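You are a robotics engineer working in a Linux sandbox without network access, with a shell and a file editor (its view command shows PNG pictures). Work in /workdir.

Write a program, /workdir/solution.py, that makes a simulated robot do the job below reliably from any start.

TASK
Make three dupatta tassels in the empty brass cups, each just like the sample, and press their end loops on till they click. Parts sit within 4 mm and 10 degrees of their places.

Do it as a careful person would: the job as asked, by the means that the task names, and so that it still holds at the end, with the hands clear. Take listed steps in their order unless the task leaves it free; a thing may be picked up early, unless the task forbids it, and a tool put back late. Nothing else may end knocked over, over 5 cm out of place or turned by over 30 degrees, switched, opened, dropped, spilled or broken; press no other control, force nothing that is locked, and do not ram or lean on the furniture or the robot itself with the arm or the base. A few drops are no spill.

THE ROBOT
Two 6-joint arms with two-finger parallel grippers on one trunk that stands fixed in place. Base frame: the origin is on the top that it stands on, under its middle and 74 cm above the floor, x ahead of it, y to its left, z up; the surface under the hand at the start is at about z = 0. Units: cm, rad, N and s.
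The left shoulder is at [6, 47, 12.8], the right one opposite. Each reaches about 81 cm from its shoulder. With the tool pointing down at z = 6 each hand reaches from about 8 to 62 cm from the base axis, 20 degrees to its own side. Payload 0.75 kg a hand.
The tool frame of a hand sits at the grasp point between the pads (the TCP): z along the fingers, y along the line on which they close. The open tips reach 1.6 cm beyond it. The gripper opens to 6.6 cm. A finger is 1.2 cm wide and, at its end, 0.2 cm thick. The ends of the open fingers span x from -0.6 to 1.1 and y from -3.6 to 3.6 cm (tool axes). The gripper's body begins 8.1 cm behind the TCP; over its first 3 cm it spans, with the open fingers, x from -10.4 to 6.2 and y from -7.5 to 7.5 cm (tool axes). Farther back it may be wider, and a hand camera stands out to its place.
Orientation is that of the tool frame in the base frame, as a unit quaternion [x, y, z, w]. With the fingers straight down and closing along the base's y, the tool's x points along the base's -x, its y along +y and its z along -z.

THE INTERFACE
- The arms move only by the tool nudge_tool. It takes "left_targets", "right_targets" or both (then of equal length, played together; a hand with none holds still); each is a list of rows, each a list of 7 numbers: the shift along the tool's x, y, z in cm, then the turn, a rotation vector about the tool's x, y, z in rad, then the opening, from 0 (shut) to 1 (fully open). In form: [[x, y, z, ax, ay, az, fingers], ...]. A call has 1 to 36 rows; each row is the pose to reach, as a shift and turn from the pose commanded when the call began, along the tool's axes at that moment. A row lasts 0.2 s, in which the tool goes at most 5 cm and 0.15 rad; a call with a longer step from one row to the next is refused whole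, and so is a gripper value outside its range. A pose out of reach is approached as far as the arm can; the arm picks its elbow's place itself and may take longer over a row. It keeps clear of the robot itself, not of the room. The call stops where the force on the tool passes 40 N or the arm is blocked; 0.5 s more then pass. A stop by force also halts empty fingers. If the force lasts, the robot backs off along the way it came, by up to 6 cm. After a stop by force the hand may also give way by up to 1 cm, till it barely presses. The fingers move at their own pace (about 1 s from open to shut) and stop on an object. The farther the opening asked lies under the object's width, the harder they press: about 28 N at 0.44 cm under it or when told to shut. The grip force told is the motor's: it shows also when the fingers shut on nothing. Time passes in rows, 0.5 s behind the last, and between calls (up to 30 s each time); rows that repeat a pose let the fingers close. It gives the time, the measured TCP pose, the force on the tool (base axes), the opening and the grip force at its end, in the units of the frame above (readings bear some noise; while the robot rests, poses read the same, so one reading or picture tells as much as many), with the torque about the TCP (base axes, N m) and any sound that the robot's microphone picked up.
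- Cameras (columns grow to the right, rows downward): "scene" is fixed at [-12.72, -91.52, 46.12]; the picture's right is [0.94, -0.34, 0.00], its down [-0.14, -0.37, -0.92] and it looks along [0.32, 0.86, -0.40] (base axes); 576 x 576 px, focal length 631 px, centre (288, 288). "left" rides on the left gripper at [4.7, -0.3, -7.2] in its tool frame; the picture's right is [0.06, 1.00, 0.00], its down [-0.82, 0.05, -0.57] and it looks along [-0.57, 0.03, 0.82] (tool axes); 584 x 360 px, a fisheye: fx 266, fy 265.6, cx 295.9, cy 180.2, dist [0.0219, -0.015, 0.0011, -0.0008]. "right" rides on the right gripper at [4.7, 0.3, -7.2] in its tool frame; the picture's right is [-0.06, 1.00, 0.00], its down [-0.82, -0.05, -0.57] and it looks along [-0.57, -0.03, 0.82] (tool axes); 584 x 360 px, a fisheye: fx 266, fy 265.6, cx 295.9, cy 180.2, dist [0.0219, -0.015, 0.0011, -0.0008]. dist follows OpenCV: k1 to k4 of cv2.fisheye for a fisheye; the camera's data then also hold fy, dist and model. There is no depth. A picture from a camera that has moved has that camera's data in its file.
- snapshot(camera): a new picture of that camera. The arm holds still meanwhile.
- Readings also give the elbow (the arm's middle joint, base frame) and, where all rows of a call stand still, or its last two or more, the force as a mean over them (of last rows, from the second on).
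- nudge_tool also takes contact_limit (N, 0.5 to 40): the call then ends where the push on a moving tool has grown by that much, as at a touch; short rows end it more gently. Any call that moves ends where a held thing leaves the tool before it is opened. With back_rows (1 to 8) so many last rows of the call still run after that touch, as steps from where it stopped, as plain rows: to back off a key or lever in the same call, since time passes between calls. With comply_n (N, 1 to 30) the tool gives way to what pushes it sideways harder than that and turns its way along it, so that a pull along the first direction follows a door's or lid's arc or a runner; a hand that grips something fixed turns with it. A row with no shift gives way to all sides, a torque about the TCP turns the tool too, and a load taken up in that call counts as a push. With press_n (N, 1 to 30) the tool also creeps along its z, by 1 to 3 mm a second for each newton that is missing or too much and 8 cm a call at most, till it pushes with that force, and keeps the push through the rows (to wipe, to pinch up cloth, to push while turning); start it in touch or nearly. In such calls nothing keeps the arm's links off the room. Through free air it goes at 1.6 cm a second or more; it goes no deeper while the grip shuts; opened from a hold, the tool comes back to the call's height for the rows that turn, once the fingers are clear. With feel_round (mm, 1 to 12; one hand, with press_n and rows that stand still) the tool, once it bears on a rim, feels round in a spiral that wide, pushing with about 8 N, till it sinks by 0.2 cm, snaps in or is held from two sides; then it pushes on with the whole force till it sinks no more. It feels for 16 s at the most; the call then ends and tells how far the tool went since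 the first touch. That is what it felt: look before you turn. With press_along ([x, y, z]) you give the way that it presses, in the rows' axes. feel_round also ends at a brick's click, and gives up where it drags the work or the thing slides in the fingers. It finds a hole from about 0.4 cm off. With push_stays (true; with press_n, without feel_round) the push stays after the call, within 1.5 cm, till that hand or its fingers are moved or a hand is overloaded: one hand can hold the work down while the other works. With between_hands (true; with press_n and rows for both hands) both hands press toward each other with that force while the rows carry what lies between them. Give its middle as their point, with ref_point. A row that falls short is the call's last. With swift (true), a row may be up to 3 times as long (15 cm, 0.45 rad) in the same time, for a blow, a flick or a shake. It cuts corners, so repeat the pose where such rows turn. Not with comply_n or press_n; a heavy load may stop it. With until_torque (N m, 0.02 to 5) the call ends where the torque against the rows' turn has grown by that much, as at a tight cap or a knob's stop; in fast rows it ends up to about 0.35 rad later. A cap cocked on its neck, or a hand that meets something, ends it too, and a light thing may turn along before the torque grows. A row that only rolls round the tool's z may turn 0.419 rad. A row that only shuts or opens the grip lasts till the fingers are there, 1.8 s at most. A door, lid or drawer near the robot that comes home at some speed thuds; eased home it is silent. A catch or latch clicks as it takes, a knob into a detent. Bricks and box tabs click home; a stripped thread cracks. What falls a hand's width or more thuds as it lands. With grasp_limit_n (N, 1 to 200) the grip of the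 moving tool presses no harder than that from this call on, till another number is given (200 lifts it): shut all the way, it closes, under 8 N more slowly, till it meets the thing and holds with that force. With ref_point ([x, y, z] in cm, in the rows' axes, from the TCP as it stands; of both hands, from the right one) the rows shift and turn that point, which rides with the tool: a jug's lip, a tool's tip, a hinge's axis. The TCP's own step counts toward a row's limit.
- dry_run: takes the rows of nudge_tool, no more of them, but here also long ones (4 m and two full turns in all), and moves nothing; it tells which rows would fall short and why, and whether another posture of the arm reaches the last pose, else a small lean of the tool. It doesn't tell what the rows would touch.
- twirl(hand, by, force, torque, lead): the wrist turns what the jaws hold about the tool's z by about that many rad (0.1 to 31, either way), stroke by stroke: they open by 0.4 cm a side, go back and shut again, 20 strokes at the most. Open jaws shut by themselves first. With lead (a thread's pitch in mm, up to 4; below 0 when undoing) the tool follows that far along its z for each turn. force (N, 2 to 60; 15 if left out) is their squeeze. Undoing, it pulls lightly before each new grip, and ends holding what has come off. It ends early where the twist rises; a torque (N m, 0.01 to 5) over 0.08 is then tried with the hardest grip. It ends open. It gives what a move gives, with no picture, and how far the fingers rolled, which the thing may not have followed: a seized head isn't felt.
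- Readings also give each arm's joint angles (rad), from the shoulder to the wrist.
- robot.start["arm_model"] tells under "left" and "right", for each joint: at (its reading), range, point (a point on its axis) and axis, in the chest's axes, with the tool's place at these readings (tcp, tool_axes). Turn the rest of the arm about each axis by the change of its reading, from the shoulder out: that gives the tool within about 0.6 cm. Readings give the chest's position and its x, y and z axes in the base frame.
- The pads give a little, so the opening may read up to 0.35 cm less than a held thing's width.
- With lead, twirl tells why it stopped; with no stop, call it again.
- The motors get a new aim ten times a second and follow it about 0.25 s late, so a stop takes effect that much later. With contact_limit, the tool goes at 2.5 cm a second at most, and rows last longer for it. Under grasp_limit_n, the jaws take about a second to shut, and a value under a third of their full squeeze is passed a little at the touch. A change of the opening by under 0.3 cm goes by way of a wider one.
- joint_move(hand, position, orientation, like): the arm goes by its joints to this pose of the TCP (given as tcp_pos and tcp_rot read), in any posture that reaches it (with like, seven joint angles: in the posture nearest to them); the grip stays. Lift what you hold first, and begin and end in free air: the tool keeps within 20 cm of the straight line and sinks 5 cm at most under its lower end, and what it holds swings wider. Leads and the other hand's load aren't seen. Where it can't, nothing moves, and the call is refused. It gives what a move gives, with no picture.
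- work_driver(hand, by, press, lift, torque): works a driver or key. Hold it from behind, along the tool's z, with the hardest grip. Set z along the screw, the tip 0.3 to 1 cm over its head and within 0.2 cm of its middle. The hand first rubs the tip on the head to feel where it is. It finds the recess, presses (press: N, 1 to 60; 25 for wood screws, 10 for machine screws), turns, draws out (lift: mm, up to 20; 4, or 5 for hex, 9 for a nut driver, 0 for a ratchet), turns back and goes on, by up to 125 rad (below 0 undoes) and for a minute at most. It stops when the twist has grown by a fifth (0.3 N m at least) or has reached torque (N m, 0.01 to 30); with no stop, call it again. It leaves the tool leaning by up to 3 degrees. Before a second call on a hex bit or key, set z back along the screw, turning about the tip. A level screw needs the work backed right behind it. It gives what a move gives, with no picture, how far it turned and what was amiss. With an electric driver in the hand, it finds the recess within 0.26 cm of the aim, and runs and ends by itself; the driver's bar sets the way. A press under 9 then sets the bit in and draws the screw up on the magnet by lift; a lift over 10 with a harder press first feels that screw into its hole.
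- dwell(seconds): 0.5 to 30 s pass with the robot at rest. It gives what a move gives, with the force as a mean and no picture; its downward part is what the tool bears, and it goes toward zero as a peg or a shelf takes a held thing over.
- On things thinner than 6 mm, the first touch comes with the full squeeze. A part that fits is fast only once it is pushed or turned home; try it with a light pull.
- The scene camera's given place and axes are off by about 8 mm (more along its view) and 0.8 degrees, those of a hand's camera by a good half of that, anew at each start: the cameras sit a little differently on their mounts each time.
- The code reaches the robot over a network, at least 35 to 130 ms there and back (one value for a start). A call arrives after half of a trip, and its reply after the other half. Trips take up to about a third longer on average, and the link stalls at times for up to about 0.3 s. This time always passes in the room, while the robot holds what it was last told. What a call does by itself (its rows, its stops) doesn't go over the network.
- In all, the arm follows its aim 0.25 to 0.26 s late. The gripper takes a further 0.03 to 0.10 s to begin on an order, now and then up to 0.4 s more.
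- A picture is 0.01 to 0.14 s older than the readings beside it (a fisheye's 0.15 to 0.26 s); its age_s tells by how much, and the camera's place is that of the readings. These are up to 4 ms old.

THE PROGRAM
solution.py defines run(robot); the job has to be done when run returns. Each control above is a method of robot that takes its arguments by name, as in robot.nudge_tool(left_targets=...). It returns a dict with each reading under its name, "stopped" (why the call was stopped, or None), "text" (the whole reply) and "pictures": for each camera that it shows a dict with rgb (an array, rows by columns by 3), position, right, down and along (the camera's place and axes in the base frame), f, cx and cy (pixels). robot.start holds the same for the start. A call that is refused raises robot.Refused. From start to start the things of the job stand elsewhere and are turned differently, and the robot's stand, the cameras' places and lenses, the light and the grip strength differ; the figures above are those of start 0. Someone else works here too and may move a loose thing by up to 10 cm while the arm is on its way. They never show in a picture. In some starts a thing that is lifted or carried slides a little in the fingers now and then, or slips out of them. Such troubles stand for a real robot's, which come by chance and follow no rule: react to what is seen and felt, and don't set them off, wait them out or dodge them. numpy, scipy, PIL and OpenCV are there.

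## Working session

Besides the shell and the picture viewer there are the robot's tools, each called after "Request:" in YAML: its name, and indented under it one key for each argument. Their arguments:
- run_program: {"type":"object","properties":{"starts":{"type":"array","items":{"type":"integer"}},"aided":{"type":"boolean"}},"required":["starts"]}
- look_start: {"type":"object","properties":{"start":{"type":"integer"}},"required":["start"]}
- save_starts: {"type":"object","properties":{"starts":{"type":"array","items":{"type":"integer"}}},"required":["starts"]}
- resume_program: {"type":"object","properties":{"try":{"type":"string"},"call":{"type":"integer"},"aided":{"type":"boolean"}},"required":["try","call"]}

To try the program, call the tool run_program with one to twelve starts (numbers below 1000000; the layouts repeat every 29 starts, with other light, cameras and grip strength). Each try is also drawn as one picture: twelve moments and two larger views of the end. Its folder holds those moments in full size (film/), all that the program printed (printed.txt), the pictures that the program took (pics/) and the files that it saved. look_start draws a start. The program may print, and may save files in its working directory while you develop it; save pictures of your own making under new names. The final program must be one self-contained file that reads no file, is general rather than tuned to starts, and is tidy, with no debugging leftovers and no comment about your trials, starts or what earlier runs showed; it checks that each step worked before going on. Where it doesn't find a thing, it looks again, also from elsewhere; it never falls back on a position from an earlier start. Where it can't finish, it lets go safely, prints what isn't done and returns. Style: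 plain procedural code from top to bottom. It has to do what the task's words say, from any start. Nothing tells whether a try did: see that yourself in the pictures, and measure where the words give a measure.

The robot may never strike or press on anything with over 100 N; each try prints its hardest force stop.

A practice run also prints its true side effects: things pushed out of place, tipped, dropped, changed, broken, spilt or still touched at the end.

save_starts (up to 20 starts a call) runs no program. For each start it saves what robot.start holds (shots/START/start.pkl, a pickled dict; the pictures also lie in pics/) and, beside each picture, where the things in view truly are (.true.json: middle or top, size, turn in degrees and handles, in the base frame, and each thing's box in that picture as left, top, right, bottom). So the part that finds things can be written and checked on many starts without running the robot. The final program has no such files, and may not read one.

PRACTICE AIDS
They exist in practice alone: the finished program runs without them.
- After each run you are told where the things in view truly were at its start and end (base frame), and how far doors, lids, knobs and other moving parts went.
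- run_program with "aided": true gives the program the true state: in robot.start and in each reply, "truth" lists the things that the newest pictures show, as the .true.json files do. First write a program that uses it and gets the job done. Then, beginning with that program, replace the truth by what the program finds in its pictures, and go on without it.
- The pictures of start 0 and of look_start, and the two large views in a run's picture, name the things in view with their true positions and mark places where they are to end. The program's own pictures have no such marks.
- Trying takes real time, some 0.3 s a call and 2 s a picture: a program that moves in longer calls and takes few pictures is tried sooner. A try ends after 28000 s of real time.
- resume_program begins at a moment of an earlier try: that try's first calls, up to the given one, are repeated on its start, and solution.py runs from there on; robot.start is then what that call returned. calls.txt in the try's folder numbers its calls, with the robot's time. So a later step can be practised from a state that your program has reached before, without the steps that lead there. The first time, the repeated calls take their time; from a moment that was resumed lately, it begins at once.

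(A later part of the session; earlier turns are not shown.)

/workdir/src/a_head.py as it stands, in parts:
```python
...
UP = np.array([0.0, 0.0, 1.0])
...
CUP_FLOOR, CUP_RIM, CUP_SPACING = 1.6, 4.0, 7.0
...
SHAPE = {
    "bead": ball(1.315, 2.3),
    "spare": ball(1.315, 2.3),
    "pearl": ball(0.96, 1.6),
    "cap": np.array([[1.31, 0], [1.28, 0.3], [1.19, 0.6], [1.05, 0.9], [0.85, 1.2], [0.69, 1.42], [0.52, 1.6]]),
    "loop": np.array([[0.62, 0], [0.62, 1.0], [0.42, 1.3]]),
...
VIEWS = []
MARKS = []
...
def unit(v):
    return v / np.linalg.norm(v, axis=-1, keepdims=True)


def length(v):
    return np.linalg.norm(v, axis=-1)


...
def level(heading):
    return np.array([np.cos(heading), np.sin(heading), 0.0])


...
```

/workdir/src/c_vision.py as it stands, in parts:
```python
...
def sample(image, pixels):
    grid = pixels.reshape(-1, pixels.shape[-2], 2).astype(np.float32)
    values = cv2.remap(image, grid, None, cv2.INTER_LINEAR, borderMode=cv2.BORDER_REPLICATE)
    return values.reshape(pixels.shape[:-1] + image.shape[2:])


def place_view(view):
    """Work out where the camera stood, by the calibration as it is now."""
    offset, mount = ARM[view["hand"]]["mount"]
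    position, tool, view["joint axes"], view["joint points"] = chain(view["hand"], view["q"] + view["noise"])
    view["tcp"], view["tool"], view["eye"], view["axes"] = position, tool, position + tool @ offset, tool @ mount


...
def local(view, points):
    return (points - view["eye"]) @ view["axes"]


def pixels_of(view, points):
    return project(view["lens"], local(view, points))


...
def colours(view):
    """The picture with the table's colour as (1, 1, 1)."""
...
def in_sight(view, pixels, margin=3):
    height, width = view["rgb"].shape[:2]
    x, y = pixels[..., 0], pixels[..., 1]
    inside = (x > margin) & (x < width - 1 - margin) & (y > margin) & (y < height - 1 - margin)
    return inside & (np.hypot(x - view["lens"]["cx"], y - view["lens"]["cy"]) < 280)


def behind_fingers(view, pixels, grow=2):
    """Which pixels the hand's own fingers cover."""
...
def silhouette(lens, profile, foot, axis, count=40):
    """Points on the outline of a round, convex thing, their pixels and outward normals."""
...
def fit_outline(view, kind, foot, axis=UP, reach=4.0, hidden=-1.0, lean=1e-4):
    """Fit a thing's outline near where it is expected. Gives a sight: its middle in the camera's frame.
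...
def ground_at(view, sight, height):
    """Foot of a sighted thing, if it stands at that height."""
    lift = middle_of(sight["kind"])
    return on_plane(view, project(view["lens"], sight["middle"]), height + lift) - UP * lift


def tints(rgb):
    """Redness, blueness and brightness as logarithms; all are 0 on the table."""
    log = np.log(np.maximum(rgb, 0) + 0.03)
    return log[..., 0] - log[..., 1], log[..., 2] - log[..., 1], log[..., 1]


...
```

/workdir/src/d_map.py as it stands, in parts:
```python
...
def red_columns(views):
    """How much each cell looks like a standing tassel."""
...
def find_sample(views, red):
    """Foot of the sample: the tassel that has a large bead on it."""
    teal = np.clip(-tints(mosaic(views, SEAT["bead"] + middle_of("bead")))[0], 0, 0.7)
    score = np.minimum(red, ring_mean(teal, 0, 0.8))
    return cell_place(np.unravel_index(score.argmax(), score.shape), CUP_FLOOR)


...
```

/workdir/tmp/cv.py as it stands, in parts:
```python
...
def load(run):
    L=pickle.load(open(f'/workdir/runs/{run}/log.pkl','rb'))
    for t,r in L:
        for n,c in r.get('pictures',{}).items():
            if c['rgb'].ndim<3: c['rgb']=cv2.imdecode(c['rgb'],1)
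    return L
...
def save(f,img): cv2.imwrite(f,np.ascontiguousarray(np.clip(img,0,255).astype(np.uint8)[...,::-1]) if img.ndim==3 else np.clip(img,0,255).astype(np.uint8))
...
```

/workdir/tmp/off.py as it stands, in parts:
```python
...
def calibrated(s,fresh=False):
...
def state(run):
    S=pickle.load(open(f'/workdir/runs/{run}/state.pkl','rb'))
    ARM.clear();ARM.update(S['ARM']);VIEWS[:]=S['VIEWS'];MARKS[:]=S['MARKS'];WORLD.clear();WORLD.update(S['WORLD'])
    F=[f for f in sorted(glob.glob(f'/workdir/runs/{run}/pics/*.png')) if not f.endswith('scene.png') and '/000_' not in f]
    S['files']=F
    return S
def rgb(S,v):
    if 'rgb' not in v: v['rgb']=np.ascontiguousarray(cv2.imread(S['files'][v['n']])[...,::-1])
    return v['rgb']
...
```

View /workdir/tmp/a.png

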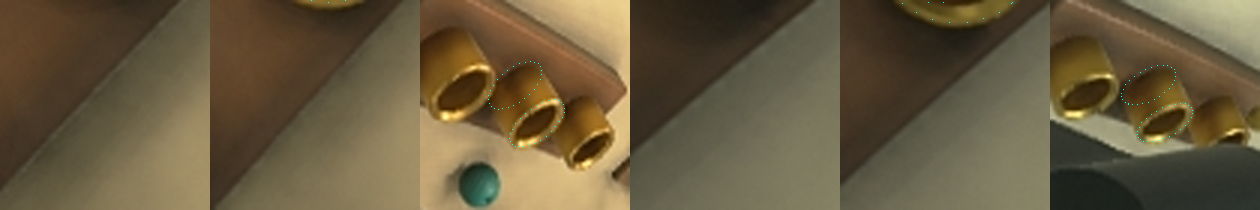

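```bash
cd /workdir/tmp; cat > b5.py <<'E'
from off import *
def fit_rim(view, foot, radii=(1.15,1.53,1.9),w=(1.5,-1)):
    shifts = np.mgrid[-0.8:0.81:0.04, -0.8:0.81:0.04, :1].reshape(3, -1).T
    ring = np.array([level(angle) for angle in np.arange(36) * np.pi / 18])
    rim = np.r_[foot[:2], CUP_RIM - 0.05] + np.array(radii)[:, None, None] * ring
    pixels = pixels_of(view, rim)
    red = tints(sample(colours(view), pixels))[0] > 0.45
    shown = (in_sight(view, pixels, 6) & ~behind_fingers(view, pixels, 6)).all(0) & ~ndimage.binary_dilation(np.tile(red.any(0),3),iterations=1)[36:72]
    if shown.sum() < 14: return None
    image=np.sqrt(np.clip(colours(view) @ np.float32([0, *w]),0,1))
    inner, middle, outer = sample(image, pixels_of(view, rim[:, None, shown] + shifts[:, None]))
    score = (middle - 0.6 * inner - 0.4 * outer).mean(1)
    best=np.maximum(score-score.max()+.02,0)
    return foot + best@shifts/best.sum(), score.max(), shown.sum()
for run,off in(('008_start22',[-.13,.17,0]),('008_start15',[-.12,.05,0])):
    S=state(run);A=S['ALL'];cups=[m for m in MARKS if m['kind']=='cup']
    for v in A[:38]: place_view(v);rgb(S,v)
    for radii in((1.15,1.53,1.9),(1.25,1.55,1.85)):
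      R=[]
      for v in A[:23]:
        for c in cups:
            d=length(c['foot']-v['eye'])
            if d>40 or v['eye'][2]-4<.55*d: continue
            s=fit_rim(v,c['foot'],radii)
            if s: e=s[0]-c['foot']-off;u=unit((c['foot']-v['eye'])*[1,1,0]);R.append([e[0],e[1],e@u,e@np.cross(UP,u),s[1]])
      print(len(R),np.median(R,0),np.std(R,0))
      for k in(26,31,36):
        v=A[k];c=min(cups,key=lambda c:length(c['foot'][:2]-v['tcp'][:2]));s=fit_rim(v,c['foot'],radii);print('  close',s and (s[0]-c['foot']-off,s[1:]))
E
python3 b5.py
```

```text
16 [ 0.02 -0.08 -0.02 -0.04  0.21] [0.02 0.04 0.07 0.04 0.05]
  close None
  close (array([-0.03, -0.02,  0.  ]), (np.float32(0.355258), np.int64(15)))
  close (array([-0.03, -0.02,  0.  ]), (np.float32(0.361556), np.int64(14)))
16 [ 0.02 -0.08 -0.01 -0.03  0.16] [0.02 0.04 0.07 0.04 0.04]
  close (array([ 0.  , -0.04,  0.  ]), (np.float32(0.28381735), np.int64(16)))
  close (array([ 0.03, -0.04,  0.  ]), (np.float32(0.24678244), np.int64(17)))
  close (array([ 0.  , -0.05,  0.  ]), (np.float32(0.28249055), np.int64(16)))
12 [ 0.01 -0.03 -0.01 -0.02  0.22] [0.02 0.03 0.02 0.03 0.03]
  close None
  close (array([-0.04,  0.01,  0.  ]), (np.float32(0.30384633), np.int64(14)))
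  close None
12 [ 0.02 -0.02  0.   -0.02  0.17] [0.02 0.03 0.02 0.03 0.03]
  close (array([0.04, 0.02, 0.  ]), (np.float32(0.24152917), np.int64(15)))
  close (array([-0.  , -0.03,  0.  ]), (np.float32(0.22077502), np.int64(16)))
  close (array([0.02, 0.05, 0.  ]), (np.float32(0.24504682), np.int64(14)))
```

```bash
cd /workdir/tmp; cat > b6.py <<'E'
from off import *
YAWS=np.radians(np.arange(0,180,3))
def ring_scores(view, foot, R=.55, H=1.93):
    angle = np.radians(np.arange(-110, 111, 10))[:, None]
    rings = np.array([foot + H * UP + R * (np.cos(angle) * UP + np.sin(angle) * level(yaw)) for yaw in YAWS])
    pixels = pixels_of(view, rings)
    red, blue, bright = tints(sample(colours(view), pixels))
    return np.clip(-blue, 0, 0.6).mean(1) * in_sight(view, pixels).all() * ~behind_fingers(view,pixels).any()
if __name__=='__main__':
  for s in (0,2,5,6,7,11,15,22):
    T,off=calibrated(s)
    out=[]
    for m in MARKS:
        if m['kind']!='loop': continue
        t=min([t for t in T if t['name']=='end loop'],key=lambda t:length(np.array(t['centre'])-m['foot']))
        tot=0;n=0
        for v in VIEWS:
            for sg in v['sights']:
                if sg.get('mark') is m:
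                    tot=tot+ring_scores(v,ground_at(v,sg,m['floor']));n+=1
        out.append((n,int((np.degrees(YAWS[tot.argmax()])-t['yaw']+90)%180-90)))
    red=red_columns(VIEWS);f=find_sample(VIEWS,red)
    print(s,out)
  S=state('008_start22');A=S['ALL']
  for k,yaw,f in((104,-70,0),(105,-70,0),(110,-63,.4),(111,-63,.4),(116,86,0),(117,86,0)):
    v=A[k];place_view(v);rgb(S,v);m=min([m for m in MARKS if m['kind']=='loop'],key=lambda m:length(m['foot']-v['tcp']))
    foot=ground_at(v,fit_outline(v,'loop',m['foot']),f)
    print(k,[(int((np.degrees(YAWS[(sc:=ring_scores(v,foot,R,H)).argmax()])-yaw+90)%180-90),round(float(sc.max()),2)) for R,H in((.55,1.93),(.6,1.9),(.5,2),(.55,1.85))])
E
python3 b6.py
```

```text
0 [(6, 0), (5, 45), (4, 38)]
2 [(11, -15), (8, -37), (7, 6)]
5 [(10, 0), (10, 17), (9, 7)]
6 [(13, 2), (9, 2), (8, 13)]
7 [(13, -80), (12, -19), (3, -32)]
11 [(9, -13), (7, -27), (7, -7)]
15 [(12, 27), (11, -1), (10, 0)]
22 [(12, -12), (9, -5), (7, -5)]
104 [(7, 0.47), (1, 0.47), (7, 0.43), (10, 0.48)]
105 [(4, 0.59), (7, 0.55), (16, 0.53), (-2, 0.6)]
110 [(-3, 0.43), (-3, 0.41), (-3, 0.43), (-3, 0.47)]
111 [(-6, 0.46), (-6, 0.43), (-6, 0.46), (3, 0.5)]
116 [(4, 0.49), (4, 0.46), (1, 0.49), (1, 0.52)]
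117 [(7, 0.48), (7, 0.45), (7, 0.46), (1, 0.55)]
```

```bash
cd /workdir/tmp; cat > b7.py <<'E'
from b6 import *
S=state('008_start22');A=S['ALL'];ims=[];V=[]
for k,yaw,f in((104,-70,0),(105,-70,0),(110,-63,.4),(111,-63,.4),(116,86,0),(117,86,0)):
    v=A[k];place_view(v);rgb(S,v);m=min([m for m in MARKS if m['kind']=='loop'],key=lambda m:length(m['foot']-v['tcp']))
    foot=ground_at(v,fit_outline(v,'loop',m['foot']),f);V.append((v,foot,yaw))
    p=pixels_of(v,foot+UP*1.3);w=int(1.7*266/length(foot-v['eye']));x0,y0=(p-w).astype(int);s=210/(2*w)
    im=cv2.resize(v['rgb'][y0:y0+2*w,x0:x0+2*w],(210,210),interpolation=cv2.INTER_CUBIC)
    a=np.linspace(0,6.3,30)[:,None]
    for P in (foot+1.85*UP+.57*(np.cos(a)*UP+np.sin(a)*level(np.radians(yaw))),foot+.62*(np.cos(a)*[1,0,0]+np.sin(a)*[0,1,0])):
        for p in pixels_of(v,P): cv2.circle(im,tuple(np.round((p-[x0,y0]+.5)*s-.5).astype(int)),1,(0,255,255),-1)
    ims.append(im)
save('a.png',np.hstack(ims))
E
rm -f a.png; python3 b7.py
```

```text
(no output)
```

View /workdir/tmp/a.png

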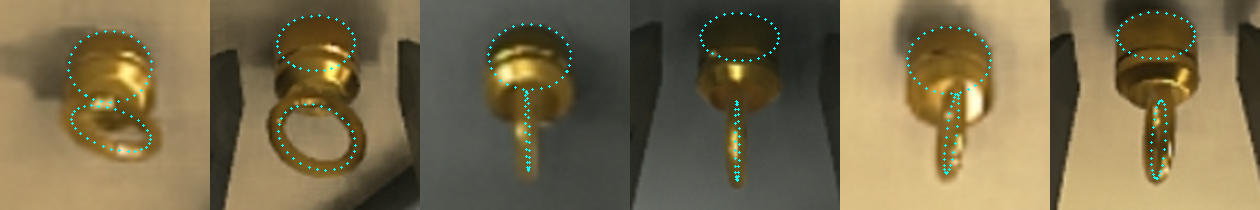

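```bash
cd /workdir/tmp; cat > b8.py <<'E'
from off import *
def ring_heading(view, foot,H=1.88,R=.57,T=.13):
    """The heading of the plane in which a standing loop's ring lies."""
    middle = foot + H * UP
    scale = view["lens"]["f"] / length(middle - view["eye"])
    patch = pixels_of(view, middle) + scale * np.mgrid[-0.9:0.91:0.05, -0.9:0.91:0.05].reshape(2, -1).T
    base = silhouette(view["lens"], SHAPE["loop"], local(view, foot), UP @ view["axes"])
    patch = patch[(np.einsum("nkj,kj->nk", patch[:, None] - base[1], base[2]).max(1) > 0.05 * scale)]
    red,blue,bright=tints(sample(colours(view), patch))
    gold = np.clip(-blue / 0.5, 0, 1) - 0.5
    headings, angle = np.radians(np.arange(0, 180, 2)), np.radians(np.arange(0, 360, 9))[:, None]
    scores = []
    for heading in headings:
        ring = pixels_of(view, middle + R * (np.cos(angle) * UP + np.sin(angle) * level(heading)))
        scores.append(gold @ np.clip((T + .04 - length(patch[:, None] - ring).min(1) / scale) / 0.08, 0, 1))
    return headings[np.argmax(scores)]
S=state('008_start22');A=S['ALL']
t0=time.time()
for k,yaw,f in((104,-70,0),(105,-70,0),(110,-63,.4),(111,-63,.4),(116,86,0),(117,86,0)):
    v=A[k];place_view(v);rgb(S,v);m=min([m for m in MARKS if m['kind']=='loop'],key=lambda m:length(m['foot']-v['tcp']))
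    foot=ground_at(v,fit_outline(v,'loop',m['foot']),f)
    print(k,[int((np.degrees(ring_heading(v,foot,H,R))-yaw+90)%180-90) for H,R in((1.88,.57),(1.92,.57),(1.88,.6),(1.95,.55))])
print(time.time()-t0)
for s in (0,2,5,7):
    T,off=calibrated(s)
    for m in MARKS:
        if m['kind']!='loop': continue
        t=min([t for t in T if t['name']=='end loop'],key=lambda t:length(np.array(t['centre'])-m['foot']))
        V=sorted([(length(sg['middle']),i,sg) for i,v in enumerate(VIEWS) for sg in v['sights'] if sg.get('mark') is m],key=lambda x:x[0])[:4]
        print(s,[(int(d),int((np.degrees(ring_heading(VIEWS[i],ground_at(VIEWS[i],sg,m['floor'])))-t['yaw']+90)%180-90)) for d,i,sg in V])
E
python3 b8.py; python3 - <<'E'
import json,glob
for s in range(0,29,3):
    T=[t for f in glob.glob(f'/workdir/shots/{s}/pics/*.true.json') for t in (lambda j:j if isinstance(j,list) else j.get('things',j))(json.load(open(f)))]
    print(s,sorted({(t['name'],t.get('yaw',t.get('turn'))) for t in T if 'loop' not in t['name'] and 'bead' not in t['name'].replace('bead tray','') and 'cap' not in t['name'] and 'yarn' not in t['name']}))
E
```

```text
104 [0, 0, -2, 2]
105 [4, 2, 0, 6]
110 [-5, -5, -5, -3]
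111 [-3, -3, -3, -3]
116 [2, 2, 2, 2]
117 [2, 4, 4, 4]
6.231626033782959
0 [(33, 9), (35, 19), (42, 9), (47, -89)]
0 [(28, 84), (34, 52), (34, -10), (34, -74)]
0 [(23, 15), (33, -13), (36, -37), (39, 47)]
2 [(26, -16), (35, 24), (36, -36), (37, -76)]
2 [(28, -20), (35, -66), (35, 6), (36, 60)]
2 [(35, -69), (36, 5), (39, 29), (39, -11)]
5 [(25, -8), (25, -8), (36, -46), (38, 60)]
5 [(32, 63), (33, 9), (34, -41), (36, 3)]
5 [(33, 84), (33, 18), (36, 34), (37, -76)]
7 [(29, -81), (31, -61), (35, -19), (35, -87)]
7 [(28, -56), (35, -16), (36, -52), (37, 84)]
7 [(34, 42), (37, -10), (61, -10)]
0 [('magnifying glass', -65.0), ('silk tassel', -92.0)]
3 [('silk tassel', -121.0)]
6 [('silk tassel', -63.0)]
9 [('silk tassel', -70.0)]
12 [('silk tassel', -86.0)]
15 [('silk tassel', -65.0)]
18 [('silk tassel', -87.0)]
21 [('silk tassel', -89.0)]
24 [('silk tassel', -66.0)]
27 [('silk tassel', -91.0)]
```

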